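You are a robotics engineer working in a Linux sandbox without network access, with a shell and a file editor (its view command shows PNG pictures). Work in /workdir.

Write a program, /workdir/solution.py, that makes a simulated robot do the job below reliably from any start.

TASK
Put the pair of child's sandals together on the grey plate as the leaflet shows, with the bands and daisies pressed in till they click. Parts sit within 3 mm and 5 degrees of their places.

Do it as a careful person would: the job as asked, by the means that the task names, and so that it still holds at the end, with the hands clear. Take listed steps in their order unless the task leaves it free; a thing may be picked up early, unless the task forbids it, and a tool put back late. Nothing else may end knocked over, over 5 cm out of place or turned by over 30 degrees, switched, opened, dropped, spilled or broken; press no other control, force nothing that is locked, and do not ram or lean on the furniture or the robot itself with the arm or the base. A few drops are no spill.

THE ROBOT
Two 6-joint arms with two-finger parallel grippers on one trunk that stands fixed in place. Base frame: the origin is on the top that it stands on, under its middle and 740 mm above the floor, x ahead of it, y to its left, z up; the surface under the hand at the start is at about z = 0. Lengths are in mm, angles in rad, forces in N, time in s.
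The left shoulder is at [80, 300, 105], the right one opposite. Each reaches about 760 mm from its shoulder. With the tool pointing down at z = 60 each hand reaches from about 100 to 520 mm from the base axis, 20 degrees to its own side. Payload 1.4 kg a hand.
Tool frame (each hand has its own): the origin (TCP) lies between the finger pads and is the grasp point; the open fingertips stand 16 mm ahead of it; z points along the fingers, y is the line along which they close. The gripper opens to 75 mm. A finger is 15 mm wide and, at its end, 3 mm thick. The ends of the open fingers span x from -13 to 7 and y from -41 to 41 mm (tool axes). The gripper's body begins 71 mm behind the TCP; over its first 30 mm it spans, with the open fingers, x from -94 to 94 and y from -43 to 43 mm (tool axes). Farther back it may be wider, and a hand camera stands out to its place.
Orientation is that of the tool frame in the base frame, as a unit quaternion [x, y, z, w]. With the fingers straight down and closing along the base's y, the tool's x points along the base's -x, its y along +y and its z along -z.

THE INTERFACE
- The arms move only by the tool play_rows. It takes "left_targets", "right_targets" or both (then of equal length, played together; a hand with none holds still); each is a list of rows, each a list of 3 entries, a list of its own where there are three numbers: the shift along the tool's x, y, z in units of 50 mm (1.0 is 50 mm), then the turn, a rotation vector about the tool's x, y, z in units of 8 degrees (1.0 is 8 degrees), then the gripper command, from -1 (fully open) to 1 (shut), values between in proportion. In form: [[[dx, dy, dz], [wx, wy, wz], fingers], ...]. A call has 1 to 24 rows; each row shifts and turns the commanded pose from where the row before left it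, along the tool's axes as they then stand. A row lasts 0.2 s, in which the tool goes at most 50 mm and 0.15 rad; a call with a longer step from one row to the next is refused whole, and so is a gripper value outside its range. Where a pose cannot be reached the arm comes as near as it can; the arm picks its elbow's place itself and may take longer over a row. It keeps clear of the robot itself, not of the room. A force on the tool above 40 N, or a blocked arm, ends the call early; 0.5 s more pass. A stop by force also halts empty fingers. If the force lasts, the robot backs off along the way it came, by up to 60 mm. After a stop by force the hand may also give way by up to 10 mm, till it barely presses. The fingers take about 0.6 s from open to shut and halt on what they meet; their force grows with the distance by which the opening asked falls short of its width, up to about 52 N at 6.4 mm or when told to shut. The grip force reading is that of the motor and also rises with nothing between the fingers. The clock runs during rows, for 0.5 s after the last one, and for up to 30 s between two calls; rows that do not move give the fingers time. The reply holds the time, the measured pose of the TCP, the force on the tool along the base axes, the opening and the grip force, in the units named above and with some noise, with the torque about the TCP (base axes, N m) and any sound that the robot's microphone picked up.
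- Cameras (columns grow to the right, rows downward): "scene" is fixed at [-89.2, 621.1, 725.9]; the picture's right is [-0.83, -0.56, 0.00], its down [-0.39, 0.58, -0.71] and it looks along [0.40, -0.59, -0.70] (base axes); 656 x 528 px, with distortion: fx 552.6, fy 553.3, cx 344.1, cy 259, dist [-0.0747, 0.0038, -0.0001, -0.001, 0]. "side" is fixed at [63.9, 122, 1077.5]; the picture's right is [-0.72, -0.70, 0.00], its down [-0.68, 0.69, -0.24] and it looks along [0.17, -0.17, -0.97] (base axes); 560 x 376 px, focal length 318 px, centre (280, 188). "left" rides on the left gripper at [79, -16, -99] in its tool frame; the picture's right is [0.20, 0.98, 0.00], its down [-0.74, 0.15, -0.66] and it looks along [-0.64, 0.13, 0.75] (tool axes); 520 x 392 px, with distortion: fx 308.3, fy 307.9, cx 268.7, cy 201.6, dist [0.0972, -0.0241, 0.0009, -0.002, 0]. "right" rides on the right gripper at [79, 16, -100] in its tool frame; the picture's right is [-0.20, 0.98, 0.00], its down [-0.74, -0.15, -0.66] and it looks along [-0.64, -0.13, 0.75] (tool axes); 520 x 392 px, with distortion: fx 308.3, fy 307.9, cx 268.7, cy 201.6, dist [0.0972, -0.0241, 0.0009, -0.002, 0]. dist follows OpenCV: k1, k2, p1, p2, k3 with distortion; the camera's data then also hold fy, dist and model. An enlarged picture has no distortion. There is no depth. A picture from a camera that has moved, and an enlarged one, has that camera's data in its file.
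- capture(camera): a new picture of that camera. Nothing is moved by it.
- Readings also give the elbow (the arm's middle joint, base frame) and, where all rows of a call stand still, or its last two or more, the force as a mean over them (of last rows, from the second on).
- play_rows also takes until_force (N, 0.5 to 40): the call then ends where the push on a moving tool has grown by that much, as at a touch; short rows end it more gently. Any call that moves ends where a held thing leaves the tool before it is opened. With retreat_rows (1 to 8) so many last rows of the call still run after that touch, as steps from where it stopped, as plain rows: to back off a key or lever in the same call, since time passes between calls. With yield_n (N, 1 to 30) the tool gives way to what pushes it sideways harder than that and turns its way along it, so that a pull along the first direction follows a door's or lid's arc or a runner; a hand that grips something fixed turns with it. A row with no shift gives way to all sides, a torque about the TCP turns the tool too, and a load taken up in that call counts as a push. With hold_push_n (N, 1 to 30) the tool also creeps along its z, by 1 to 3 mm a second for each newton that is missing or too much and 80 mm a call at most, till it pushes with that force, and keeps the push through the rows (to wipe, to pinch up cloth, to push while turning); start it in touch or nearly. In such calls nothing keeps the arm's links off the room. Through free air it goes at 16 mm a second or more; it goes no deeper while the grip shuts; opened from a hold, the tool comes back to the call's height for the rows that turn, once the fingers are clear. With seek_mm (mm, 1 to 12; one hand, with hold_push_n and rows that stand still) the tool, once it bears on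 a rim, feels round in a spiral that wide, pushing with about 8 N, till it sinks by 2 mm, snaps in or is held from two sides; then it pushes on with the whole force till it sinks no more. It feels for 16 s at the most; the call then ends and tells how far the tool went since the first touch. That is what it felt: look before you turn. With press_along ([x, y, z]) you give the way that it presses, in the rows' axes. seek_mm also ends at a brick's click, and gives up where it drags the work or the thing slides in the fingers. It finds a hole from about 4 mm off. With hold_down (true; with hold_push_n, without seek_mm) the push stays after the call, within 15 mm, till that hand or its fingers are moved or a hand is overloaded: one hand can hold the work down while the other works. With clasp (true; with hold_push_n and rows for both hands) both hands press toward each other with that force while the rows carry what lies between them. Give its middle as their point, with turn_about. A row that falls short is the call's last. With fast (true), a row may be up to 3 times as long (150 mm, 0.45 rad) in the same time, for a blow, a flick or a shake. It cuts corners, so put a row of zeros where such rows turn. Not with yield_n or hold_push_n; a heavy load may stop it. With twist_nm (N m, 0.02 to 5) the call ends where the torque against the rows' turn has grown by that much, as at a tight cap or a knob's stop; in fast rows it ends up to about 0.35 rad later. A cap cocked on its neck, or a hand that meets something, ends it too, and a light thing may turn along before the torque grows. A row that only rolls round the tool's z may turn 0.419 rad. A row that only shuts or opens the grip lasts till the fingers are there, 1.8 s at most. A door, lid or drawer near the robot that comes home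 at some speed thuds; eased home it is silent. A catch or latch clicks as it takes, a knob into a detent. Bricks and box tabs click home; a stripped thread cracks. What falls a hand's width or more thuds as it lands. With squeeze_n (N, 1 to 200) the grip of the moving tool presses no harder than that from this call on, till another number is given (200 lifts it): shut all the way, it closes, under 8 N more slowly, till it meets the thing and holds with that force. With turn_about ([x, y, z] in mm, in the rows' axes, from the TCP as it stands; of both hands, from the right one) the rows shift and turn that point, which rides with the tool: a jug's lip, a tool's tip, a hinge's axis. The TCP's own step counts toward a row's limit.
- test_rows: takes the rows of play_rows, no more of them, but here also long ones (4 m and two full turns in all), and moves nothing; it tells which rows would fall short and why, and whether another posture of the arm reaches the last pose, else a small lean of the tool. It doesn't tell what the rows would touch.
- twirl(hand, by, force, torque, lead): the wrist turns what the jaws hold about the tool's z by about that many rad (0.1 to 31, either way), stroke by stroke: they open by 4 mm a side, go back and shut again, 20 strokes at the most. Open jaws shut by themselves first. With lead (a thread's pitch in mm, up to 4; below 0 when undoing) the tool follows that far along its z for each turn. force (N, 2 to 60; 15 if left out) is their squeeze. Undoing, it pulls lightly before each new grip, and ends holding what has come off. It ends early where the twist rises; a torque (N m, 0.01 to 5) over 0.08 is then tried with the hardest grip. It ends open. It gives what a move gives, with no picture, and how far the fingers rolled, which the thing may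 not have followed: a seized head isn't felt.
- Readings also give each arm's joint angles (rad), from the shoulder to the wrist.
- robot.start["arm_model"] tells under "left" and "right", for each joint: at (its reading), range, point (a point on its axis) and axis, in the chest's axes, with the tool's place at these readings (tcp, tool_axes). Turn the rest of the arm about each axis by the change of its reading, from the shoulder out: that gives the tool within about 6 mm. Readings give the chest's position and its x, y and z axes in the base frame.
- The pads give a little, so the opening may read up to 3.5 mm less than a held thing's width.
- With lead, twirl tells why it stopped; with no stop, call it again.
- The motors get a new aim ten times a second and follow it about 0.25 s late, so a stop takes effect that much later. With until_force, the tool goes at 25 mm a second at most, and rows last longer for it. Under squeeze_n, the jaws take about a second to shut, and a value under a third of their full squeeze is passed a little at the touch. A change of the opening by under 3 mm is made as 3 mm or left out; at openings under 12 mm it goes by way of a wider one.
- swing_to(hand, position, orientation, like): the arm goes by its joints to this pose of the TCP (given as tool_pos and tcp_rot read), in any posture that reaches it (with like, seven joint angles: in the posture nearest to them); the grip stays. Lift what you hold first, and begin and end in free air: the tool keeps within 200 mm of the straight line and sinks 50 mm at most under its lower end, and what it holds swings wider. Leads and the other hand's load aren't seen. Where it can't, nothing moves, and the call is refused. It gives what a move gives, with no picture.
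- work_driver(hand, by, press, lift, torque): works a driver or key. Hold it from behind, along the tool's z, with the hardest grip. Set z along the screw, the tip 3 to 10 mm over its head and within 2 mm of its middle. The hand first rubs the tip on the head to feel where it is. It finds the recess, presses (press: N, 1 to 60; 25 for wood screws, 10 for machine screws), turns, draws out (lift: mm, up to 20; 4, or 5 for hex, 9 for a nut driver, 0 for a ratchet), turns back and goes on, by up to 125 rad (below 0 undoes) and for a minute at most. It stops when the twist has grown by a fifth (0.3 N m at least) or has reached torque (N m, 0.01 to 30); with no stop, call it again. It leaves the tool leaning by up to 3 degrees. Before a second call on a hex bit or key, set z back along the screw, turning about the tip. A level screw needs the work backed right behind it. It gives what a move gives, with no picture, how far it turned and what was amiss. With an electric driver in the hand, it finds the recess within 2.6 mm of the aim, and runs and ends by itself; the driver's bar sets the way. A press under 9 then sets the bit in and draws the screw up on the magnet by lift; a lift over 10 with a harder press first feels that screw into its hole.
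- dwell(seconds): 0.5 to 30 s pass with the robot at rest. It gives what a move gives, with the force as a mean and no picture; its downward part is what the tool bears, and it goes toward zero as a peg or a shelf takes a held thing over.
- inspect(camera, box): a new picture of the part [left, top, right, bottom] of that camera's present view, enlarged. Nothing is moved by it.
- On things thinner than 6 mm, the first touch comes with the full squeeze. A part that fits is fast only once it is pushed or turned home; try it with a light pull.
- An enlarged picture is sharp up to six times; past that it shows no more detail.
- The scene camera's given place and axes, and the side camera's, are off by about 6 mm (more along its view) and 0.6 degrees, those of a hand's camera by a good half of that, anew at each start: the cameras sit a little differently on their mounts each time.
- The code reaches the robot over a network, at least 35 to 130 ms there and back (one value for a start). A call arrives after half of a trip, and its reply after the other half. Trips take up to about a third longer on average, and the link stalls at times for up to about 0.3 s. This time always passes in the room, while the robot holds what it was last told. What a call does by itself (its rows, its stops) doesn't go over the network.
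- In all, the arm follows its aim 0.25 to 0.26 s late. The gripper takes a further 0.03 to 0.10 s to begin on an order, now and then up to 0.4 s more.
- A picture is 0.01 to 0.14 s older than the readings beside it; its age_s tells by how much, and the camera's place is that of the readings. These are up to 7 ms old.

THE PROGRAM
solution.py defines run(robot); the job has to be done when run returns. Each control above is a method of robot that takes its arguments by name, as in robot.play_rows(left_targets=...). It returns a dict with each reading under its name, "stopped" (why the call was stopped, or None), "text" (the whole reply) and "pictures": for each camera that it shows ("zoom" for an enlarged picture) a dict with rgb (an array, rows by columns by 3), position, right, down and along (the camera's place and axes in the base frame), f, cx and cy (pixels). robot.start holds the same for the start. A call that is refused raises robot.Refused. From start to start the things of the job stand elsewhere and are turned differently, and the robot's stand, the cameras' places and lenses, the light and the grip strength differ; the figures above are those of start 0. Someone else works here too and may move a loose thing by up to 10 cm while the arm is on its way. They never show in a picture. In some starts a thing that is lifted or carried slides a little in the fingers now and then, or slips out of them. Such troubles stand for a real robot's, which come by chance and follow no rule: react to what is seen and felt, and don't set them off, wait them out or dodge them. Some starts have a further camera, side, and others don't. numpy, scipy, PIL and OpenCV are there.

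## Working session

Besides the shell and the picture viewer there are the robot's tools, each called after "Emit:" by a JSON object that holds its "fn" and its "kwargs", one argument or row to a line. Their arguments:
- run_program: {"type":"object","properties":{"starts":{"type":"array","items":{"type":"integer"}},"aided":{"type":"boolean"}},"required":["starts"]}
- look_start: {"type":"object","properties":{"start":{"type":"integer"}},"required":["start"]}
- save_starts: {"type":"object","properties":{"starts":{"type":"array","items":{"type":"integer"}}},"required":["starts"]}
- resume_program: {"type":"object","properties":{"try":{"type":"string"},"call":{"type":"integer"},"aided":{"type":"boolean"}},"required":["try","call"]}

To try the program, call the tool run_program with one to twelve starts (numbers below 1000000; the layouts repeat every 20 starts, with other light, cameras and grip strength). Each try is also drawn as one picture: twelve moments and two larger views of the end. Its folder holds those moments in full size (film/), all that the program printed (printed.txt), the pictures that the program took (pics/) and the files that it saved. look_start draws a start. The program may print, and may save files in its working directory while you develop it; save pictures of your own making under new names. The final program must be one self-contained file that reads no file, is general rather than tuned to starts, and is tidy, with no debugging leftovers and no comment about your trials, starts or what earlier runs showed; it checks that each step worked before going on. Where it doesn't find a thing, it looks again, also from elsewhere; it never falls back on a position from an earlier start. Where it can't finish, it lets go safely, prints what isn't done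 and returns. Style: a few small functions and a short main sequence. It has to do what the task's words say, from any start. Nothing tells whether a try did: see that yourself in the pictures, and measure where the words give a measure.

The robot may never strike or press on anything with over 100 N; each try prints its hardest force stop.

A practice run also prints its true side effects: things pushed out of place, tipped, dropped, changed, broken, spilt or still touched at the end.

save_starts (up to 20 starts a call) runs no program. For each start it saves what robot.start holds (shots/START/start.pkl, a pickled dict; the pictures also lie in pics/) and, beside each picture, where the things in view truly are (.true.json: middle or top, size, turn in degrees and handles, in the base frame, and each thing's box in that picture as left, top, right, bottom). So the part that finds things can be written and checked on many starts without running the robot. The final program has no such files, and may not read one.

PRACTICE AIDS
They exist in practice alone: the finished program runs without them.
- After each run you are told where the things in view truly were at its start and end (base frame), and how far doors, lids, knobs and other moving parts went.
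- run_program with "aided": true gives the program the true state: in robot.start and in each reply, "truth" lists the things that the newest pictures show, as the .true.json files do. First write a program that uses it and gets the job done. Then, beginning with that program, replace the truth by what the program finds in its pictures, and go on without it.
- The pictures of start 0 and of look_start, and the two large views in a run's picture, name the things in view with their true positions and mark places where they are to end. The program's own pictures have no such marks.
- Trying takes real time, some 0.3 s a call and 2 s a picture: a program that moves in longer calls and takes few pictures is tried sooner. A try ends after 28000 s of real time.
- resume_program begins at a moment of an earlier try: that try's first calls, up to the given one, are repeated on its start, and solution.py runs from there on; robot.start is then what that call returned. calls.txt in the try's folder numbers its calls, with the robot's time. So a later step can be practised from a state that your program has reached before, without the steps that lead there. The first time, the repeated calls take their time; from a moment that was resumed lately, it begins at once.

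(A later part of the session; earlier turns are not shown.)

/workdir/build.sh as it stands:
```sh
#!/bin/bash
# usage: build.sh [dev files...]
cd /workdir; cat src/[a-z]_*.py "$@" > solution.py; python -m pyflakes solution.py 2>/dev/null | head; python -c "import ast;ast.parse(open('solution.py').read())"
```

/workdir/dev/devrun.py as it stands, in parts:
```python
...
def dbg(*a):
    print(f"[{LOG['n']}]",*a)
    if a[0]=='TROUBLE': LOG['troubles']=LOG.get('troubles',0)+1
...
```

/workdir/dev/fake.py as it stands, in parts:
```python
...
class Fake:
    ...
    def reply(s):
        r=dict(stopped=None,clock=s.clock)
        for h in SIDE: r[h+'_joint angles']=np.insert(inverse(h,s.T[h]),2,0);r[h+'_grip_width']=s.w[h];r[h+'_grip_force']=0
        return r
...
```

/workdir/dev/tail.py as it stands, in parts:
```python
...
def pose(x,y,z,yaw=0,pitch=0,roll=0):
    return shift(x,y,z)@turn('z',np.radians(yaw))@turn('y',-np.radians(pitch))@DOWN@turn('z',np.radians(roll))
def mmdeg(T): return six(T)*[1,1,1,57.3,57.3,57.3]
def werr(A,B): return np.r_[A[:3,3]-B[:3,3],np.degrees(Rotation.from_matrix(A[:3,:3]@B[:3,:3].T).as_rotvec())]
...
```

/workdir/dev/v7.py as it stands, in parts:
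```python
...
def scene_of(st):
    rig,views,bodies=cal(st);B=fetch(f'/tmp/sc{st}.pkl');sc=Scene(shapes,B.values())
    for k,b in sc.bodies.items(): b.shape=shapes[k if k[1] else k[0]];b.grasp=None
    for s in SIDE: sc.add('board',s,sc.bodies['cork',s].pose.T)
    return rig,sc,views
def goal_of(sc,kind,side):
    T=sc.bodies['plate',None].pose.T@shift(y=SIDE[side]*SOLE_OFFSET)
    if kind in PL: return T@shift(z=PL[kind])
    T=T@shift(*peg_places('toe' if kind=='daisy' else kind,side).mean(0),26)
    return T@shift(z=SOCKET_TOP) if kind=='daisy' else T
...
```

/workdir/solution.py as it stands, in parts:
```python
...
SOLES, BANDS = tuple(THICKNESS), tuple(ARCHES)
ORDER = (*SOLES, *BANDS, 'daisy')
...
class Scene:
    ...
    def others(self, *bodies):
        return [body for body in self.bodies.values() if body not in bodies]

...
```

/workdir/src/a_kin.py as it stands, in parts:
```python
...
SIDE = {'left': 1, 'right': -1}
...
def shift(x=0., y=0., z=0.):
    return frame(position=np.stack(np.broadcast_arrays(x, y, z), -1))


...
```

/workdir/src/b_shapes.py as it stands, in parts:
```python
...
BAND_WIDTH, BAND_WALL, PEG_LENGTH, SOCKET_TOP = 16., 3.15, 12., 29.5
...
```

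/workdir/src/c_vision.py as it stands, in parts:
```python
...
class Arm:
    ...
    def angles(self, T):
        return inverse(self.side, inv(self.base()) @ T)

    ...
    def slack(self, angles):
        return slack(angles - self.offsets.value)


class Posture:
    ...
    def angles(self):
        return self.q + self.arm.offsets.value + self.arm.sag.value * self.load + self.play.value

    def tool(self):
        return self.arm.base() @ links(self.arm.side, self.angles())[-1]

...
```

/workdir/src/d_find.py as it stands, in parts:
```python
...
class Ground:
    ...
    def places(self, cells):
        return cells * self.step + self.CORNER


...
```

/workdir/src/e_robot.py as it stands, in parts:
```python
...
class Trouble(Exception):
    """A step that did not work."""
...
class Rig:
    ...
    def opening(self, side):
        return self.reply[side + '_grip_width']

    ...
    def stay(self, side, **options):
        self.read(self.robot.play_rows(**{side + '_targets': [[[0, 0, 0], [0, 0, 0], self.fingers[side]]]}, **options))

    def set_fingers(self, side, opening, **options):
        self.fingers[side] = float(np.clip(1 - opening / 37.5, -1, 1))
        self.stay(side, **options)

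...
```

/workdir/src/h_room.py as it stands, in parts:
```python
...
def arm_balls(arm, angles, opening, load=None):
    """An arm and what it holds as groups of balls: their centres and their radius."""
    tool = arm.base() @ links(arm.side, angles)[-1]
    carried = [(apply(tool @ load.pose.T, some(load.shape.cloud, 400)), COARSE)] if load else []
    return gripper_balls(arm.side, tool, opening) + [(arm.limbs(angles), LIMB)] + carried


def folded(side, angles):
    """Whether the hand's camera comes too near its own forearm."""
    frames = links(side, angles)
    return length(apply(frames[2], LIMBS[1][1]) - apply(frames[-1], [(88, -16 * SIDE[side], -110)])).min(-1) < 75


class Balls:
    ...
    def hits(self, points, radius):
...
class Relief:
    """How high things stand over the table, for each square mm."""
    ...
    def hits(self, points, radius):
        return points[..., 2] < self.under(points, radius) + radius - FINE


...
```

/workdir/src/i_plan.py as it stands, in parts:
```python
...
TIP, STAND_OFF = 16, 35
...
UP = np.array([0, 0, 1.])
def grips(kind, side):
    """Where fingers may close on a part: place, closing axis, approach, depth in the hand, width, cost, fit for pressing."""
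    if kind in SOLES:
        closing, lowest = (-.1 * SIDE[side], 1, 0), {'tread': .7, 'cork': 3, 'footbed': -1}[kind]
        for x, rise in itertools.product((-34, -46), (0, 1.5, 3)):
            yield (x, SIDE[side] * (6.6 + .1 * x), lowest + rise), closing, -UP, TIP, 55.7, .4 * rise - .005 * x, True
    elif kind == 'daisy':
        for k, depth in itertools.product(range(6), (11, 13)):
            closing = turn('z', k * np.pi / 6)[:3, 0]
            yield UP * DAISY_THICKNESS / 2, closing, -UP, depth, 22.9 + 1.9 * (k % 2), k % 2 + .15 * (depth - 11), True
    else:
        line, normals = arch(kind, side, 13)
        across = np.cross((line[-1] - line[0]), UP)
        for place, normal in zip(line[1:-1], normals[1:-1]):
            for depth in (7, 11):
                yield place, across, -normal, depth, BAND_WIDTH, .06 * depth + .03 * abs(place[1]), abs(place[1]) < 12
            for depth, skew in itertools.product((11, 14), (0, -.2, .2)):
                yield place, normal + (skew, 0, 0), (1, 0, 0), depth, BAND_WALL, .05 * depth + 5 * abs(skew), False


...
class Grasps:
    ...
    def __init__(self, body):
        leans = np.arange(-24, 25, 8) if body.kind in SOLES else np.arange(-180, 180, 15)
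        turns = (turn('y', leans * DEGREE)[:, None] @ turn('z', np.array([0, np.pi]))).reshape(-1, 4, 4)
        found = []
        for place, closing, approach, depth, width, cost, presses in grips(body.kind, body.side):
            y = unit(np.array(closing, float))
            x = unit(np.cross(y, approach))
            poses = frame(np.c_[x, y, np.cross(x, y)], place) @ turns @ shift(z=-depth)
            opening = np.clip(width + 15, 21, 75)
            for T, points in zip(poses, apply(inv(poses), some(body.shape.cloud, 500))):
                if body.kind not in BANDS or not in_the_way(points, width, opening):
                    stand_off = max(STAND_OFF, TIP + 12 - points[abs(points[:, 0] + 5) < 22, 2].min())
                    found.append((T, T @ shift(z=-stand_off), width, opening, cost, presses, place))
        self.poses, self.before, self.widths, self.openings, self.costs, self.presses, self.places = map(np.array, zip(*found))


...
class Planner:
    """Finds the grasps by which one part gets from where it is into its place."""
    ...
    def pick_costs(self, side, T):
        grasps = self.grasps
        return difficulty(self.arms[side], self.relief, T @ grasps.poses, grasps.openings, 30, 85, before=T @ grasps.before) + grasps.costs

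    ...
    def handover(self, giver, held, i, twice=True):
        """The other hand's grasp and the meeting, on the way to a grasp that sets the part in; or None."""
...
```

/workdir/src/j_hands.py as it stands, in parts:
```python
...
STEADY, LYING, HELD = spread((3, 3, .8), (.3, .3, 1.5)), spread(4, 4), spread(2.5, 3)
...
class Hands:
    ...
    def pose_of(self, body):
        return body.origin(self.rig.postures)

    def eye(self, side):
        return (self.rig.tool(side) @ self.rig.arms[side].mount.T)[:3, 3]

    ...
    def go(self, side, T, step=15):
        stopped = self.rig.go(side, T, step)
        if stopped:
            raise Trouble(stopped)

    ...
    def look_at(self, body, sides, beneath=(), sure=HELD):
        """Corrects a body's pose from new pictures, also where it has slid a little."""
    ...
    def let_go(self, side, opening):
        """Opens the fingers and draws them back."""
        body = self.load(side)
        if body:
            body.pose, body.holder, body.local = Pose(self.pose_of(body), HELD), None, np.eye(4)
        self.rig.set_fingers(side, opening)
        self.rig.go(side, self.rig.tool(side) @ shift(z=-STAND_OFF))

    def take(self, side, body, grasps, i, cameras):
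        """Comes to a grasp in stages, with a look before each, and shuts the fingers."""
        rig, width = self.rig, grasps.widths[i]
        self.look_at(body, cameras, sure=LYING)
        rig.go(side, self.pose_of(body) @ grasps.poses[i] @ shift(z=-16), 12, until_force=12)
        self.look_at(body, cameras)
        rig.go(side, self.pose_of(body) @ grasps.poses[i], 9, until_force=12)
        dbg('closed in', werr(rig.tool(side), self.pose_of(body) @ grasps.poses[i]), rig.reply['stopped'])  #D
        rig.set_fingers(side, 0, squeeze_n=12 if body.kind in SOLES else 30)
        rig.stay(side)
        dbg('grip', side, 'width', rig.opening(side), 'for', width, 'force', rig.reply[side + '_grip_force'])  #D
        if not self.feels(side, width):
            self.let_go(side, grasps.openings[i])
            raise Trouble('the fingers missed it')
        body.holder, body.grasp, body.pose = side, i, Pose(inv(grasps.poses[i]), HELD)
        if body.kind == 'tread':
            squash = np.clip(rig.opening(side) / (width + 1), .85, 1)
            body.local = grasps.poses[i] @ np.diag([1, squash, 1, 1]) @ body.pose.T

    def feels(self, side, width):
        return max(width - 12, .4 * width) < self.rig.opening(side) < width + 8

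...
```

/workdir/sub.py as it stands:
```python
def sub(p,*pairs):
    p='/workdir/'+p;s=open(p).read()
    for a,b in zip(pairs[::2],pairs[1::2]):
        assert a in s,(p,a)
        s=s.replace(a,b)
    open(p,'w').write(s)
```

```bash
cd /workdir; cat src/d_find.py; cat dev/tail.py dev/lib.py dev/fake.py dev/v11.py
```

```text
# ---------------------------------------------------------------- finding things

class Ground:
    """A picture laid onto a level plane over the work area."""
    CORNER, EXTENT = np.array([40., -660.]), np.array([660, 1360])

    def __init__(self, view, z, step, covers=()):
        self.step = step
        x, y = [np.arange(0, extent, step) + start for start, extent in zip(self.CORNER, self.EXTENT)]
        points = np.stack(np.broadcast_arrays(x[None], y[:, None], z), -1)
        local = apply(inv(view.camera()), points)
        self.uv = view.pixels(local)
        steep = view.camera()[2, 3] - z > .4 * length(local)
        self.seen = (sample(view.clear(covers, 4), self.uv) > 0) & steep & (local[..., 2] > 20)

    def lay(self, image):
        return sample(image, self.uv)

    def cells(self, points):
        return (points - self.CORNER) / self.step

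    def places(self, cells):
        return cells * self.step + self.CORNER


def hole_patterns(view, z=25.):
    """Where dark dots form the pattern of a sole's holes: side, level pose and the dots' pixels."""
    ground = Ground(view, z, 1.)
    dark = ground.lay(view.map('dark'))
    blob = cv2.GaussianBlur(dark, (0, 0), 1.8) - cv2.GaussianBlur(dark, (0, 0), 4.5)
    peaks = (blob == cv2.dilate(blob, np.ones((7, 7)))) & (blob > .22) & (cv2.erode(ground.seen.view(np.uint8), np.ones((9, 9))) > 0)
    cells = np.argwhere(peaks)[:, ::-1].astype(float)
    ring = sample(cv2.GaussianBlur(dark, (0, 0), .8), cells[:, None] + circle(5.5, 12)) if len(cells) else np.zeros((0, 12))
    cells = cells[cv2.GaussianBlur(dark, (0, 0), 1.)[peaks] - np.sort(ring, 1)[:, -3] > .35]
    dots = ground.places(cells) @ (1, 1j)
    while len(dots) >= 5:
        tree, best = cKDTree(np.c_[dots.real, dots.imag]), (0,)
        for side, (i, j) in itertools.product(SIDE, itertools.combinations(range(8), 2)):
            pattern = HOLES @ (1, 1j * SIDE[side])
            factor = (dots[:, None] - dots) / (pattern[i] - pattern[j])
            a, b = np.nonzero(abs(abs(factor) - 1) < .12)
            if len(a) and abs(pattern[i] - pattern[j]) > 55:
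                places = dots[a, None] + factor[a, b, None] * (pattern - pattern[i])
                distance, nearest = tree.query(np.stack([places.real, places.imag], -1))
                scores = np.maximum(1 - (distance / 4) ** 2, 0).sum(1)
                k = scores.argmax()
                if scores[k] > best[0]:
                    best = (scores[k], side, distance[k] < 4, nearest[k], factor[a[k], b[k]], places[k, 0], pattern[0])
        if best[0] < 4.3:
            return
        _, side, hit, nearest, factor, first, first_in_pattern = best
        origin, matched = first - factor * first_in_pattern, dots[nearest[hit]]
        yield (side, shift(origin.real, origin.imag, z) @ turn('z', np.angle(factor)), hit,
               view.project(np.c_[matched.real, matched.imag, np.full(hit.sum(), z)]))
        dots = np.delete(dots, nearest[hit])


def holed_soles(view, shapes):
    """Sightings of the cork platforms and footbeds in a picture, each with a body of its own."""
    for side, T, hit, uv in hole_patterns(view):
        inner = view.project(apply(T, at_height(HOLES[hit] * (1, SIDE[side]) * (1, .6) + (9, 0), 0)))
        red, green, blue = np.median(sample(view.rgb, inner), 0) + 10
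        kind = 'cork' if red > 1.5 * blue else 'footbed'
        body = Body(kind, side, shapes[kind, side], T @ shift(z=-THICKNESS[kind]), spread((50, 50, 15), (6, 6, 40)))
        points = np.repeat(body.shape.holes[hit, :3], 2, 0)
        dots = (points, np.repeat(uv, 2, 0), np.tile(np.eye(2), (len(uv), 1)), np.full(len(points), 8.))
        solve([Sighting(view, body, [dots], 0, 4)], [body.pose], rounds=4)
        sightings = track([(view, body, view.clear())], [body.pose], (5, 2.5))
        share, count = support(sightings, body)
        if share > .55 and count >= 64:
            yield sightings[0]


def match_outline(views, colour, rim, z, yaws, covers=(), step=3.):
    """Level poses at which the pictures' edges run along a flat figure's rim, the best first, with their scores."""
    total, seen = 0, 0
    for view in views:
        ground = Ground(view, z, step, covers)
        level = cv2.GaussianBlur(ground.lay(cv2.GaussianBlur(view.map(colour), (0, 0), 1.)), (0, 0), .8)
        inner = cv2.erode(ground.seen.view(np.uint8), np.ones((5, 5)))
        slope = np.dstack(np.gradient(level)[::-1])
        total, seen = total - slope / (length(slope)[..., None] + .05) * inner[..., None], seen + inner
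    field = (total / np.maximum(seen, 1)[..., None]).astype(np.float32)
    half, scores = int(length(rim[:, 0, :2]).max() / step) + 2, []
    for yaw in yaws * DEGREE:
        R = turn('z', yaw)[:2, :2]
        kernel = np.zeros((2 * half + 1, 2 * half + 1, 2), np.float32)
        column, row = np.round(rim[:, 0, :2] @ R.T / step).astype(int).T + half
        np.add.at(kernel, (row, column), rim[:, 2, :2] @ R.T / len(rim))
        scores.append(sum(cv2.filter2D(field[..., k], -1, kernel[..., k], borderType=cv2.BORDER_CONSTANT) for k in (0, 1)))
    score, yaw = np.max(scores, 0), yaws[np.argmax(scores, 0)] * DEGREE
    peaks = np.argwhere((score == cv2.dilate(score, np.ones((11, 11)))) & (score > .4 * score.max()))
    found = [(score[i, j], shift(*ground.places(np.array([j, i])), z) @ turn('z', yaw[i, j])) for i, j in peaks]
    return sorted(found, key=lambda item: -item[0])


def colour_places(views, colour, areas, covers=()):
    """Places where the rays to a colour's patches meet, those that most pictures agree on first."""
    eyes, rays, owners = np.zeros((0, 3)), np.zeros((0, 3)), []
    for i, view in enumerate(views):
        mask = (view.map(colour) > .5) & (view.clear(covers) > 0)
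        _, _, stats, middles = cv2.connectedComponentsWithStats(mask.view(np.uint8))
        eye = view.camera()[:3, 3]
        sizes = stats[:, 4] * (length(view.on_level(middles, 20) - eye).clip(0, 700) / view.focal[0]) ** 2
        fitting = view.rays(middles[(sizes > areas[0]) & (sizes < areas[1])])
        eyes, rays, owners = np.r_[eyes, np.tile(eye, (len(fitting), 1))], np.r_[rays, fitting], owners + [i] * len(fitting)
    a, b = np.nonzero(np.triu(rays @ rays.T < .98) & np.not_equal.outer(owners, owners))
    normal = np.cross(rays[b], np.cross(rays[a], rays[b]))
    places = eyes[a] + rays[a] * (((eyes[b] - eyes[a]) * normal).sum(1) / (rays[a] * normal).sum(1))[:, None]
    places = places[(length(np.cross(places - eyes[b], rays[b])) < 12) & (abs(places[:, 2] - 35) < 45)]
    near = np.maximum(1 - (length(np.cross(places[:, None] - eyes, rays)) / 16) ** 2, 0)
    while len(places) and near.sum(1).max() > 1.2:
        best = near.sum(1).argmax()
        used = near[best] > 0
        yield meeting_point(eyes[used], rays[used], places[best])
        near[:, used] = 0


def meeting_point(eyes, rays, near):
    across = np.eye(3) - rays[:, :, None] * rays[:, None]
    return np.linalg.solve(across.sum(0) + .01 * np.eye(3), np.einsum('nij,nj->i', across, eyes) + .01 * near)


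def some(points, n):
    return points[np.linspace(0, len(points) - 1, n).astype(int)]


class Patch:
    """The pixels of one colour around a place, in one picture."""

    def __init__(self, view, colour, place, radius, clear):
        self.view, self.clear, self.camera = view, clear, view.camera()
        centre = apply(inv(self.camera), place)
        self.scale = centre[2] / view.focal[0]
        around = cv2.circle(0 * clear, view.pixels(centre).astype(int), int(1.6 * radius / self.scale), 1, -1)
        mask = ((view.map(colour) > .45) & (clear > 0)).view(np.uint8) & around
        _, labels, stats, middles = cv2.connectedComponentsWithStats(grow(mask, 1 / self.scale))
        near = 1 + np.flatnonzero(length(middles[1:] - view.pixels(centre)) * self.scale < 1.1 * radius)
        near = near[stats[near, 4] >= .1 * stats[near, 4].max(initial=0)]
        self.uv = np.argwhere(np.isin(labels, near) & (mask > 0))[:, ::-1].astype(float)

    def pull(self, points, centres, n):
        """For many poses: how badly the points and the pixels match, and the equations that improve it."""
        local = apply(inv(self.camera), points)
        uv, seen = self.view.pixels(local), some(self.uv, n)
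        visible = sample(self.clear, uv) > 0
        squares = (uv ** 2).sum(-1)[..., None] - 2 * uv @ seen.T + (seen ** 2).sum(-1)
        partner = squares.argmin(1)[..., None]
        misses = np.concatenate([uv - seen[squares.argmin(2)], np.take_along_axis(uv, partner, 1) - seen], 1) * self.scale
        local = np.concatenate([local, np.take_along_axis(local, partner, 1)], 1)
        shares = np.c_[visible / points.shape[1], np.full(partner.shape[:2], 1 / n)]
        near = 1 / (1 + (misses ** 2).sum(-1) / 16)
        slope = np.concatenate([np.broadcast_to(np.eye(2), local.shape[:2] + (2, 2)), -(local[..., :2] / local[..., 2:])[..., None]], -1)
        slope = slope @ self.camera[:3, :3].T
        J = np.concatenate([slope, np.cross((apply(self.camera, local) - centres[:, None])[:, :, None], slope)], -1)
        J, weights = J.reshape(len(J), -1, 6), np.repeat(shares * near, 2, 1)[..., None]
        weighted = np.swapaxes(J * weights, 1, 2)
        return (shares * (1 - near)).sum(1), weighted @ J, weighted @ misses.reshape(len(J), -1, 1)


def patches_around(views, body, place, covers):
    """The patches of a body's colour around a place, from the pictures that show most of them."""
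    patches = []
    for view in views:
        clear, box = view.clear(covers), place + .6 * body.shape.radius * np.vstack([np.eye(3), -np.eye(3)])
        if apply(inv(view.camera()), place)[2] > 40 and sample(clear, view.project(box)).mean() > .6:
            patches.append(Patch(view, COLOURS[body.kind], place, body.shape.radius, clear))
    return sorted([patch for patch in patches if len(patch.uv) > 30], key=lambda patch: -len(patch.uv))[:4]


def likely_poses(patches, cloud, near, keep=4):
    """Tries a body every way round against its colour's patches, and returns the poses that match best."""
    rays = np.array([patch.view.rays(patch.uv.mean(0)) for patch in patches])
    centre = meeting_point(np.array([patch.camera[:3, 3] for patch in patches]), rays, near)
    mean = cloud.mean(0)
    rotations = Rotation.random(700, random_state=0)
    centres = np.tile(centre, (len(rotations), 1))
    for left, n in zip((250, 120, 60, 40, 30, 30, 30, 30, 30, 30), (30, 40, 60, 80, 120, 120, 160, 160, 200, 200)):
        points = apply(frame(rotations.as_matrix(), centres), some(cloud, n) - mean)
        cost, H, g = [sum(parts) for parts in zip(*[patch.pull(points, centres, n) for patch in patches])]
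        best = np.argsort(cost)[:left]
        change = -1.8 * np.linalg.solve(H + np.diag([.02] * 3 + [2.] * 3), g)[best, :, 0]
        rotations, centres = Rotation.from_rotvec(change[:, 3:]) * rotations[best], centres[best] + change[:, :3]
    poses = []
    for T in frame(rotations.as_matrix(), centres) @ shift(*-mean):
        if all(cKDTree(apply(other, cloud)).query(apply(T, some(cloud, 60)))[0].max() > 2.5 for other in poses):
            poses.append(T)
    return poses[:keep]


import pickle, time, os
np.set_printoptions(precision=2, suppress=True, linewidth=170)
DOWN=np.diag([-1.,1,-1,1])
def pose(x,y,z,yaw=0,pitch=0,roll=0):
    return shift(x,y,z)@turn('z',np.radians(yaw))@turn('y',-np.radians(pitch))@DOWN@turn('z',np.radians(roll))
def mmdeg(T): return six(T)*[1,1,1,57.3,57.3,57.3]
def werr(A,B): return np.r_[A[:3,3]-B[:3,3],np.degrees(Rotation.from_matrix(A[:3,:3]@B[:3,:3].T).as_rotvec())]
def overlay(view,bodies=(),sightings=(),scale=1,grip=False):
    im=cv2.resize(np.clip(view.rgb,0,255).astype(np.uint8),None,fx=scale,fy=scale,interpolation=cv2.INTER_CUBIC)
    def dot(p,c,r=0): cv2.circle(im,tuple(int(round(v)) for v in (p+.5)*scale-.5),r,c,-1)
    masks=[(view.draw(b.shape,view.relative(b)),(255,0,0)) for b in bodies if view.sees(b)]+([(view.grippers(),(0,255,255))] if grip else [])
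    for m,c in masks:
        for k in cv2.findContours(m,cv2.RETR_LIST,cv2.CHAIN_APPROX_NONE)[0]:
            for p in k[:,0]: dot(p,c)
    for s in sightings:
        if s.view is view:
            for p,m in zip(s.uv,s.misses()): dot(p,(0,0,255) if abs(m)<1 else (255,0,255),1)
    return im
def tile(ims,cols):
    ims=list(ims); ims+= [ims[0]*0]*(-len(ims)%cols); return np.vstack([np.hstack(ims[i:i+cols]) for i in range(0,len(ims),cols)])
def dump(name,im): cv2.imwrite(name+'.jpg',np.clip(im,0,255).astype(np.uint8)[...,::-1])
import io,types,sys
class _P(pickle.Pickler):
    def persistent_id(self,o):
        if isinstance(o,type) and o.__module__==Rig.__module__: return 'class:'+o.__name__
        if o is not None and o is getattr(self,'robot',0): return 'robot:'
        if type(o) is Shape:
            for k,v in getattr(self,'shapes',{}).items():
                if v is o: return 'shape:'+repr(k)
    def reducer_override(self,o):
        if type(o).__module__==Rig.__module__ and not isinstance(o,(type,types.FunctionType)) and hasattr(o,'__dict__') and not isinstance(o,Exception):
            d=dict(o.__dict__)
            if isinstance(o,View): d['maps']={};d['rgb']=(o.rgb*.85+.5).clip(0,255).astype(np.uint8)
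            return object.__new__,(type(o),),d
        return NotImplemented
class _U(pickle.Unpickler):
    def persistent_load(self,i): return globals()[i[6:]] if i.startswith('class:') else all_shapes()[eval(i[6:])] if i.startswith('shape:') else self.robot
all_shapes=functools.cache(make_shapes)
def store(name,obj,robot=object(),shapes={}):
    with open(name,'wb') as f: p=_P(f);p.robot=robot;p.shapes=shapes;p.dump(obj)
def fetch(name,robot=None):
    with open(name,'rb') as f: u=_U(f);u.robot=robot;o=u.load()
    import gc
    for v in gc.get_objects():
        if type(v) is View: v.rgb=v.rgb.astype(np.float32)/np.float32(.85 if v.rgb.dtype==np.uint8 else 1)
    return o
DEBUG=False
import glob,pickle,sys,time
for _f in sorted(glob.glob('/workdir/src/[a-y]_*.py'))+['/workdir/dev/tail.py']: exec(compile(open(_f).read(),_f,'exec'))
def save(name,im): cv2.imwrite('/workdir/pics/'+name+'.png',np.clip(im,0,255).astype(np.uint8)[...,::-1] if im.ndim==3 else im)
def load_old(run):
    L=pickle.load(open(f'/workdir/runs/{run}/log.pkl','rb'))
    st=L[-1]['start']
    arms={h:Arm(h,inv(links(h,np.array(st['arm_model'][h]['at'])[[0,1,3,4,5,6]])[-1])@camera_pose(st['pictures'][h])) for h in SIDE}
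    views=[];last=None
    for l in L:
        if l['tag']=='start': continue
        c=l['cam']
        if last is None or last['r']['clock']!=l['r']['clock'] or last['cam']!=c:
            P={h:Posture(arms[h],angles_read(l['r'],h),l['r'][h+'_grip_width']) for h in SIDE}
        v=View(l['pic'],c,P);v.tag=l['tag'];v.truth=l.get('truth');views.append(v);last=l
    return arms,views,st
def rectify(view,F,xr,yr,res):
    x,y=np.meshgrid(np.arange(*xr,res),np.arange(yr[1],yr[0],-res))
    uv=view.project(apply(F,np.stack([x,y,0*x],-1))).astype(np.float32)
    return cv2.remap(view.rgb,uv[...,0],uv[...,1],cv2.INTER_CUBIC),sample(view.clear(margin=4),uv)
def grid(im,xr,yr,res,step=10):
    im=np.clip(im,0,255).astype(np.uint8)
    for x in range(int(np.ceil(xr[0]/step))*step,int(xr[1]),step):
        u=int(round((x-xr[0])/res)); im[:,u]=im[:,u]*.6+np.array([255,60,60])*.4; cv2.putText(im,str(x),(u+1,10),0,.35,(255,255,0),1)
    for y in range(int(np.ceil((yr[0]+.01)/step))*step,int(yr[1]),step):
        v=int(round((yr[1]-y)/res)); im[v]=im[v]*.6+np.array([255,60,60])*.4; cv2.putText(im,str(y),(1,v-1),0,.35,(255,255,0),1)
    return im
from v7 import *
import traceback
for _f in ['/workdir/dev/devrun.py']: pass
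import lib
NOTES=[]
class Fake:
    Refused=type('Refused',(Exception,),{})
    def __init__(s,rig): s.T={h:links(h,REST)[-1] for h in SIDE};s.w={h:75. for h in SIDE};s.clock=0;s.hold={}
    def reply(s):
        r=dict(stopped=None,clock=s.clock)
        for h in SIDE: r[h+'_joint angles']=np.insert(inverse(h,s.T[h]),2,0);r[h+'_grip_width']=s.w[h];r[h+'_grip_force']=0
        return r
    def play_rows(s,until_force=None,squeeze_n=None,**k):
        (h,rows),=k.items();h=h[:-8];assert len(rows)<=24
        for d,w,f in rows:
            assert length(np.array(d))<=1 and length(np.array(w))*8*DEGREE<=.15
            s.T[h]=s.T[h]@nudge(np.r_[np.array(d)*50,np.array(w)*8*DEGREE]);s.w[h]=max((1-f)*37.5,s.hold.get(h,0));s.clock+=.2
            if slack(inverse(h,s.T[h]))<-.0: NOTES.append('LIMIT')
        s.clock+=.5
        return s.reply()
lib.DEAD_BAND=np.zeros(6)
nop=lambda *a,**k:None
lib.dbg=lib.dbg_miss=nop
lib.dbg_way=lambda side,way:NOTES.append('noway') if not way else None
def look_at(self,body,sides,beneath=(),sure=None):
    if len(beneath) and len(sides)<2 and NOTES[-1]!='1cam': NOTES.append('1cam')
Hands.look_at=look_at
_take=Hands.take
def take(self,side,body,grasps,i,cameras):
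    self.rig.robot.hold[side]=grasps.widths[i];NOTES.append(side[0].upper()+('p' if grasps.widths[i]<5 else '')+'%d'%np.degrees(np.arccos(-self.rig.tool(side)[2,2])));_take(self,side,body,grasps,i,cameras)
    body.pose.T=nudge(rng.normal(0,1,6)*spread(1,2))@body.pose.T
Hands.take=take
lib.dbg_record=nop
def lower(self,cameras,aside):
    side=self.body.holder;self.hands.look_at(self.body,cameras,self.beneath())
    self.rig.go(side,self.tool_at(0));self.rig.go(side,self.tool_at(0));self.clicked=self.body.kind not in SOLES;NOTES.append('>%d'%np.degrees(np.arccos(-self.rig.tool(side)[2,2])));return True
Part.lower=lower
_pd=Part.put_down
def put_down(self): NOTES.append('DOWN');_pd(self);self.body.pose.T=shift(z=5)@self.body.pose.T
Part.put_down=put_down
rng=np.random.default_rng(0)
if __name__=='__main__':
  for st in [int(a) for a in sys.argv[1:]] or NEW+OLD:
    rig,sc,views=scene_of(st);del views;t0=time.time()
    for b in sc.bodies.values(): b.local=np.eye(4)
    rig.robot=Fake(rig);rig.lag=dict.fromkeys(SIDE,np.zeros(6));rig.clicks=0;rig.fingers=dict.fromkeys(SIDE,-1.);rig.read(rig.robot.reply())
    hands=Hands(rig,sc);NOTES.clear()
    for kind in ORDER:
        a,b=[Part(hands,kind,s) for s in SIDE]
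        for p in (a,b)[::1 if a.hinders(b)>=b.hinders(a) else -1]:
            NOTES.append('| '+kind[:2]+p.body.side[0])
            try:
                for _ in range(8):
                    p.advance()
                    if not p.body.holder and p.is_home(): break
                else: NOTES.append('STUCK')
            except Trouble as e:
                NOTES.append(str(e).upper())
                for h in SIDE: rig.robot.T[h]=links(h,PARKED)[-1]
                rig.read(rig.robot.reply());p.body.holder=None;p.body.pose.T=p.goal();p.turned=np.eye(4)
            p.join()
    print(st,round(time.time()-t0),round(rig.robot.clock),' '.join(NOTES),flush=True)
from fake import *
rig,sc,views=scene_of(13)
for b in sc.bodies.values(): b.local=np.eye(4)
b=sc.bodies['toe','left'];print(mmdeg(b.pose.T),mmdeg(sc.bodies['board','left'].pose.T),mmdeg(inv(sc.bodies['board','left'].pose.T)@b.pose.T))
vs=sorted([v for v in views if v.sees(b)],key=lambda v:length(v.relative(b)[:3,3]))[:4]
ims=[]
for v in vs:
    im=overlay(v,[b,sc.bodies['board','left']],scale=3);u,w=(v.pixels(apply(v.relative(b),b.shape.centre))*3).astype(int)
    ims.append(np.pad(im,((250,250),(250,250),(0,0)))[w:w+500,u:u+500])
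save('m',tile(ims,2))
```

```bash
cd /workdir/dev; cat v7.py | head -40; sed -i 's/\[w:w+500,u:u+500\])/[np.clip(w,0,im.shape[0]):,np.clip(u,0,im.shape[1]):][:500,:500])/' v11.py; python v11.py; ls ../shots | head -30
```

```text
from v3 import *
PL={'tread':0,'cork':7,'footbed':21}
def scene_of(st):
    rig,views,bodies=cal(st);B=fetch(f'/tmp/sc{st}.pkl');sc=Scene(shapes,B.values())
    for k,b in sc.bodies.items(): b.shape=shapes[k if k[1] else k[0]];b.grasp=None
    for s in SIDE: sc.add('board',s,sc.bodies['cork',s].pose.T)
    return rig,sc,views
def goal_of(sc,kind,side):
    T=sc.bodies['plate',None].pose.T@shift(y=SIDE[side]*SOLE_OFFSET)
    if kind in PL: return T@shift(z=PL[kind])
    T=T@shift(*peg_places('toe' if kind=='daisy' else kind,side).mean(0),26)
    return T@shift(z=SOCKET_TOP) if kind=='daisy' else T
if __name__=='__main__':
  for st in [int(a) for a in sys.argv[1:]] or NEW+OLD:
    rig,sc,views=scene_of(st);out=[];t0=time.time()
    for kind in SOLES+BANDS+('daisy',):
        for side in SIDE:
            b=sc.bodies[kind,side];goal=goal_of(sc,kind,side)
            P=Planner(rig,b,goal,Relief(sc.others(b)))
            try:
                h,i=P.pick();G=P.grasps.poses[i];tilt=lambda T:round(np.degrees(np.arccos(-T[2,2])))
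                o=f'{kind[:2]}{h[0].upper()}{"P" if P.grasps.widths[i]<5 else ""}{tilt(b.pose.T@G)}'
                for _ in range(3):
                    k=P.nearest_goal(h,G,i)
                    if k is not None: o+=f'>{tilt(P.goals[k]@G)}';break
                    if kind in SOLES:
                        T=P.resting_place(h,G,i,np.eye(4));b.pose.T=T;o+=' down%s '%mmdeg(T)[[0,1,2,5]].round().astype(int).tolist();h,i=P.pick();G=P.grasps.poses[i];o+=h[0].upper()
                    else:
                        i,M=P.handover(h,G,i);G=P.grasps.poses[i];h=other(h);o+='*'
            except Trouble as e: o=kind+' '+str(e).upper()
            out.append(o);b.pose.T=goal
    print(st,round(time.time()-t0),' '.join(out),flush=True)
[459.45 310.71  12.06   1.8  -23.91  -7.25] [255.67 305.55  16.03  -0.     0.04   0.27] [203.81   4.21  -3.81   1.75 -23.96  -7.51]
0
1
10
11
12
13
14
15
16
17
18
19
2
3
4
5
6
7
8
9
```

View /workdir/pics/m.png

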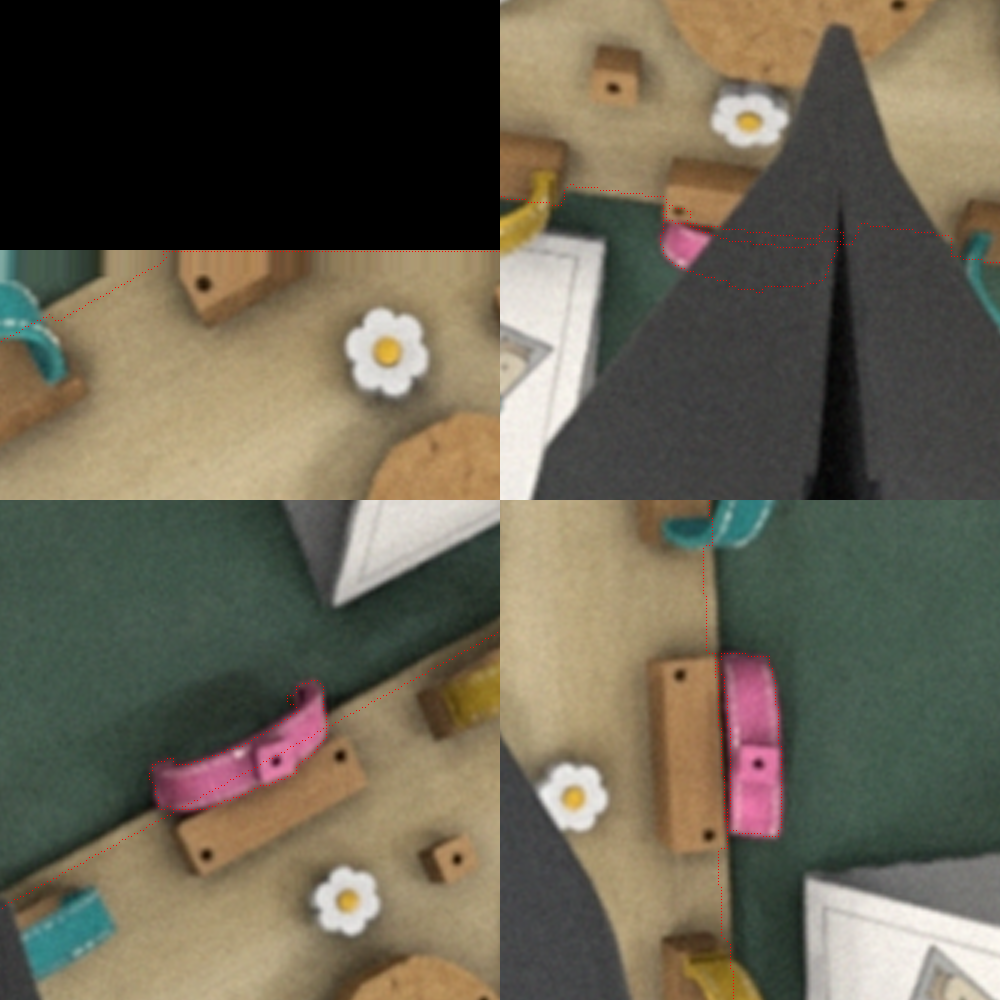

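```bash
cd /workdir/dev; cat > v12.py <<'E'
from fake import *
rig,sc,views=scene_of(13)
for b in sc.bodies.values(): b.local=np.eye(4)
b=sc.bodies['toe','left']
for k in ORDER[:5]:
    for s in SIDE: sc.bodies[k,s].pose.T=goal_of(sc,k,s)
print(mmdeg(sc.bodies['leaflet',None].pose.T))
R=Relief(sc.others(b));P=Planner(rig,b,goal_of(sc,'toe','left'),R);G=P.grasps
arm=rig.arms['left'];T=b.pose.T
c=P.pick_costs('left',T);print(np.isfinite(c).sum(),len(c))
for i in np.flatnonzero(np.isfinite(c)): print(' ok',i,G.places[i],G.widths[i],c[i],P.fitting['left'][i],P.handover('left',G.poses[i],i) is not None)
poses=T@G.poses;ways=[arm.angles(X) for X in (poses,T@G.before,shift(z=30)@poses)]
spare=np.min([arm.slack(a) for a in ways],0);tilt=np.degrees(np.arccos(-poses[:,2,2]))
for i in np.flatnonzero((spare>.06)&(tilt<50)&(G.widths>5)&(abs(G.places[:,1])<12)):
    gs=arm_balls(arm,ways[0][i:i+1],G.openings[i]);o=[]
    for ce,r in gs:
        h=R.hits(ce,r)[0];o.append((int(h.sum()),ce[0][h].mean(0).round().tolist() if h.any() else ''))
    print(i,G.places[i].round(),round(tilt[i]),spare[i].round(2),folded('left',ways[0][i]),o)
E
python v12.py | head -70
```

```text
[484.   48.    4.5   0.    0.   -1.5]
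0 1427
590 [ 1. -9. 21.] 42 0.15 False [(37, [437.0, 301.0, 19.0]), (0, ''), (0, '')]
591 [ 1. -9. 21.] 42 0.7 False [(105, [436.0, 313.0, 19.0]), (32, [429.0, 396.0, 15.0]), (0, '')]
592 [ 1. -9. 21.] 31 0.37 False [(40, [438.0, 301.0, 19.0]), (0, ''), (0, '')]
593 [ 1. -9. 21.] 31 0.8 False [(66, [437.0, 306.0, 19.0]), (0, ''), (0, '')]
594 [ 1. -9. 21.] 25 0.55 False [(44, [437.0, 301.0, 19.0]), (0, ''), (0, '')]
595 [ 1. -9. 21.] 25 0.67 False [(46, [437.0, 303.0, 19.0]), (0, ''), (0, '')]
596 [ 1. -9. 21.] 26 0.68 False [(50, [437.0, 300.0, 19.0]), (0, ''), (0, '')]
597 [ 1. -9. 21.] 26 0.53 False [(42, [438.0, 303.0, 19.0]), (0, ''), (0, '')]
598 [ 1. -9. 21.] 34 0.81 False [(78, [436.0, 295.0, 19.0]), (0, ''), (0, '')]
599 [ 1. -9. 21.] 34 0.35 False [(40, [437.0, 302.0, 19.0]), (0, ''), (0, '')]
600 [ 1. -9. 21.] 45 0.66 False [(111, [437.0, 290.0, 18.0]), (61, [433.0, 205.0, 13.0]), (0, '')]
601 [ 1. -9. 21.] 45 0.12 False [(38, [437.0, 302.0, 19.0]), (0, ''), (0, '')]
638 [ 1. -9. 21.] 42 0.15 False [(16, [437.0, 305.0, 20.0]), (0, ''), (0, '')]
639 [ 1. -9. 21.] 42 0.69 False [(56, [435.0, 316.0, 20.0]), (28, [429.0, 398.0, 17.0]), (0, '')]
640 [ 1. -9. 21.] 31 0.37 False [(15, [437.0, 305.0, 21.0]), (0, ''), (0, '')]
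641 [ 1. -9. 21.] 31 0.81 False [(19, [437.0, 307.0, 20.0]), (0, ''), (0, '')]
642 [ 1. -9. 21.] 25 0.54 False [(16, [437.0, 302.0, 21.0]), (0, ''), (0, '')]
643 [ 1. -9. 21.] 25 0.67 False [(17, [437.0, 303.0, 21.0]), (0, ''), (0, '')]
644 [ 1. -9. 21.] 26 0.68 False [(17, [437.0, 300.0, 21.0]), (0, ''), (0, '')]
645 [ 1. -9. 21.] 26 0.53 False [(18, [437.0, 301.0, 21.0]), (0, ''), (0, '')]
646 [ 1. -9. 21.] 34 0.82 False [(24, [437.0, 295.0, 20.0]), (0, ''), (0, '')]
647 [ 1. -9. 21.] 34 0.34 False [(16, [437.0, 299.0, 20.0]), (0, ''), (0, '')]
648 [ 1. -9. 21.] 45 0.64 False [(61, [436.0, 288.0, 19.0]), (52, [431.0, 205.0, 14.0]), (0, '')]
649 [ 1. -9. 21.] 45 0.1 False [(16, [437.0, 299.0, 20.0]), (0, ''), (0, '')]
687 [-0.  0. 22.] 50 0.52 False [(111, [437.0, 323.0, 18.0]), (81, [433.0, 408.0, 9.0]), (0, '')]
688 [-0.  0. 22.] 37 0.22 False [(34, [437.0, 310.0, 19.0]), (0, ''), (0, '')]
689 [-0.  0. 22.] 37 0.75 False [(80, [436.0, 320.0, 20.0]), (13, [427.0, 408.0, 22.0]), (0, '')]
690 [-0.  0. 22.] 28 0.41 False [(37, [437.0, 310.0, 19.0]), (0, ''), (0, '')]
691 [-0.  0. 22.] 28 0.78 False [(48, [437.0, 313.0, 20.0]), (0, ''), (0, '')]
692 [-0.  0. 22.] 24 0.57 False [(40, [437.0, 310.0, 19.0]), (0, ''), (0, '')]
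693 [-0.  0. 22.] 24 0.65 False [(41, [437.0, 311.0, 20.0]), (0, ''), (0, '')]
694 [-0.  0. 22.] 28 0.7 False [(47, [437.0, 308.0, 20.0]), (0, ''), (0, '')]
695 [-0.  0. 22.] 28 0.49 False [(37, [437.0, 311.0, 19.0]), (0, ''), (0, '')]
696 [-0.  0. 22.] 38 0.8 False [(82, [436.0, 301.0, 20.0]), (13, [428.0, 214.0, 22.0]), (0, '')]
697 [-0.  0. 22.] 38 0.3 False [(33, [437.0, 311.0, 19.0]), (0, ''), (0, '')]
698 [-0.  0. 22.] 50 0.59 False [(108, [437.0, 299.0, 18.0]), (95, [436.0, 209.0, 10.0]), (0, '')]
735 [-0.  0. 22.] 50 0.5 False [(74, [436.0, 327.0, 19.0]), (69, [432.0, 415.0, 10.0]), (0, '')]
736 [-0.  0. 22.] 37 0.21 False [(11, [437.0, 314.0, 20.0]), (0, ''), (0, '')]
737 [-0.  0. 22.] 37 0.74 False [(24, [436.0, 318.0, 21.0]), (3, [424.0, 407.0, 24.0]), (0, '')]
738 [-0.  0. 22.] 28 0.41 False [(8, [437.0, 314.0, 21.0]), (0, ''), (0, '')]
739 [-0.  0. 22.] 28 0.78 False [(12, [437.0, 315.0, 21.0]), (0, ''), (0, '')]
740 [-0.  0. 22.] 24 0.58 False [(10, [437.0, 310.0, 22.0]), (0, ''), (0, '')]
741 [-0.  0. 22.] 24 0.65 False [(9, [437.0, 312.0, 21.0]), (0, ''), (0, '')]
742 [-0.  0. 22.] 28 0.71 False [(12, [437.0, 307.0, 21.0]), (0, ''), (0, '')]
743 [-0.  0. 22.] 28 0.49 False [(9, [437.0, 307.0, 21.0]), (0, ''), (0, '')]
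744 [-0.  0. 22.] 38 0.79 False [(26, [436.0, 302.0, 21.0]), (6, [429.0, 210.0, 25.0]), (0, '')]
745 [-0.  0. 22.] 38 0.29 False [(11, [437.0, 307.0, 20.0]), (0, ''), (0, '')]
746 [-0.  0. 22.] 50 0.58 False [(75, [436.0, 294.0, 19.0]), (82, [436.0, 206.0, 11.0]), (0, '')]
785 [-1.  9. 21.] 45 0.59 False [(108, [437.0, 331.0, 18.0]), (54, [431.0, 417.0, 13.0]), (0, '')]
786 [-1.  9. 21.] 33 0.27 False [(40, [437.0, 319.0, 19.0]), (0, ''), (0, '')]
787 [-1.  9. 21.] 33 0.79 False [(77, [436.0, 326.0, 20.0]), (0, ''), (0, '')]
788 [-1.  9. 21.] 26 0.45 False [(42, [438.0, 319.0, 19.0]), (0, ''), (0, '')]
789 [-1.  9. 21.] 26 0.75 False [(49, [437.0, 321.0, 19.0]), (0, ''), (0, '')]
790 [-1.  9. 21.] 25 0.6 False [(44, [437.0, 318.0, 19.0]), (0, ''), (0, '')]
791 [-1.  9. 21.] 25 0.62 False [(42, [438.0, 320.0, 19.0]), (0, ''), (0, '')]
792 [-1.  9. 21.] 31 0.73 False [(66, [436.0, 315.0, 19.0]), (0, ''), (0, '')]
793 [-1.  9. 21.] 31 0.45 False [(39, [437.0, 320.0, 19.0]), (0, ''), (0, '')]
794 [-1.  9. 21.] 42 0.76 False [(106, [436.0, 308.0, 19.0]), (39, [430.0, 225.0, 15.0]), (0, '')]
795 [-1.  9. 21.] 42 0.24 False [(36, [437.0, 320.0, 19.0]), (0, ''), (0, '')]
833 [-1.  9. 21.] 45 0.57 False [(69, [436.0, 335.0, 20.0]), (49, [431.0, 418.0, 15.0]), (0, '')]
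834 [-1.  9. 21.] 33 0.26 False [(15, [437.0, 322.0, 20.0]), (0, ''), (0, '')]
835 [-1.  9. 21.] 33 0.78 False [(22, [437.0, 326.0, 20.0]), (0, ''), (0, '')]
836 [-1.  9. 21.] 26 0.45 False [(17, [436.0, 321.0, 21.0]), (0, ''), (0, '')]
837 [-1.  9. 21.] 26 0.75 False [(17, [437.0, 322.0, 21.0]), (0, ''), (0, '')]
838 [-1.  9. 21.] 25 0.6 False [(17, [437.0, 318.0, 21.0]), (0, ''), (0, '')]
839 [-1.  9. 21.] 25 0.62 False [(16, [437.0, 319.0, 21.0]), (0, ''), (0, '')]
840 [-1.  9. 21.] 31 0.73 False [(19, [437.0, 314.0, 20.0]), (0, ''), (0, '')]
841 [-1.  9. 21.] 31 0.45 False [(15, [437.0, 317.0, 21.0]), (0, ''), (0, '')]
```

```bash
cd /workdir; cat sub.py; python - <<'E'
from sub import sub
sub('src/i_plan.py',
'''    """Where fingers may close on a part: place, closing axis, approach, depth in the hand, width, cost, fit for pressing."""''',
'''    """Where fingers may close on a part: place, closing axis, approach, depth in the hand, width, opening, cost, fit for pressing."""''',
'closing, -UP, TIP, 55.7, .4','closing, -UP, TIP, 55.7, 71, .4',
'depth, 22.9 + 1.9 * (k % 2), k % 2','depth, 22.9 + 1.9 * (k % 2), 38, k % 2',
'''            for depth in (7, 11):
                yield place, across, -normal, depth, BAND_WIDTH, .06 * depth + .03 * abs(place[1]), abs(place[1]) < 12''',
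'''            for depth, opening, cost in ((7, 31, .4), (11, 31, .65), (12.5, 24, 2)):
                yield place, across, -normal, depth, BAND_WIDTH, opening, cost + .03 * abs(place[1]), abs(place[1]) < 12''',
'depth, BAND_WALL, .05','depth, BAND_WALL, 21, .05',
'for place, closing, approach, depth, width, cost, presses in','for place, closing, approach, depth, width, opening, cost, presses in',
'''            opening = np.clip(width + 15, 21, 75)
''','')
E
cd dev; python v12.py | head -12
```

```text
def sub(p,*pairs):
    p='/workdir/'+p;s=open(p).read()
    for a,b in zip(pairs[::2],pairs[1::2]):
        assert a in s,(p,a)
        s=s.replace(a,b)
    open(p,'w').write(s)
[484.   48.    4.5   0.    0.   -1.5]
13 1955
 ok 882 [ 1.14 -8.8  20.98] 16.0 2.507366340227201 2.4514396475838924 True
 ok 883 [ 1.14 -8.8  20.98] 16.0 2.4933677986358513 2.7005181708650894 True
 ok 884 [ 1.14 -8.8  20.98] 16.0 3.509554628220814 inf True
 ok 1026 [-0.   0.  21.7] 16.0 2.3176069505781647 2.315715509386391 True
 ok 1027 [-0.   0.  21.7] 16.0 2.2710753132785078 inf True
 ok 1028 [-0.   0.  21.7] 16.0 2.231663170156339 2.232332230667137 True
 ok 1029 [-0.   0.  21.7] 16.0 2.2238281196127234 2.232332230667137 True
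 ok 1030 [-0.   0.  21.7] 16.0 2.28053504140686 inf True
 ok 1031 [-0.   0.  21.7] 16.0 2.3060523449754773 2.315715509386391 True
 ok 1172 [-1.14  8.8  20.98] 16.0 2.5374322618208023 2.47013730145314 TrueException ignored on flushing sys.stdout:
BrokenPipeError: [Errno 32] Broken pipe
```

```bash
cd /workdir; du -sh runs/031_start0 runs/032_start0 runs; python - <<'E'
from sub import sub
sub('src/j_hands.py',
'''        rig, width = self.rig, grasps.widths[i]
        self.look_at(body, cameras, sure=LYING)
        rig.go(side, self.pose_of(body) @ grasps.poses[i] @ shift(z=-16), 12, until_force=12)
        self.look_at(body, cameras)
        rig.go(side, self.pose_of(body) @ grasps.poses[i], 9, until_force=12)
        dbg('closed in', werr(rig.tool(side), self.pose_of(body) @ grasps.poses[i]), rig.reply['stopped'])  #D
        rig.set_fingers(side, 0, squeeze_n=12 if body.kind in SOLES else 30)
        rig.stay(side)
        dbg('grip', side, 'width', rig.opening(side), 'for', width, 'force', rig.reply[side + '_grip_force'])  #D
        if not self.feels(side, width):
            self.let_go(side, grasps.openings[i])
            raise Trouble('the fingers missed it')
''','''        rig, width, outside = self.rig, grasps.widths[i], self.rig.tool(side)
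        try:
            for sure, short, step in ((LYING, 16, 12), (HELD, 0, 9)):
                self.look_at(body, cameras, sure=sure)
                rig.go(side, self.pose_of(body) @ grasps.poses[i] @ shift(z=-short), step, until_force=12)
            dbg('closed in', werr(rig.tool(side), self.pose_of(body) @ grasps.poses[i]), rig.reply['stopped'])  #D
            rig.set_fingers(side, 0, squeeze_n=12 if body.kind in SOLES else 30)
            rig.stay(side)
            dbg('grip', side, 'width', rig.opening(side), 'for', width, 'force', rig.reply[side + '_grip_force'])  #D
            if not self.feels(side, width):
                raise Trouble('the fingers missed it')
        except Trouble:
            rig.set_fingers(side, grasps.openings[i])
            rig.go(side, outside)
            raise
''')
E
echo '{}' > dev/cfg.json; ./build.sh dev/tail.py dev/devrun.py
```

```text
121M	runs/031_start0
190M	runs/032_start0
1.7G	runs
```

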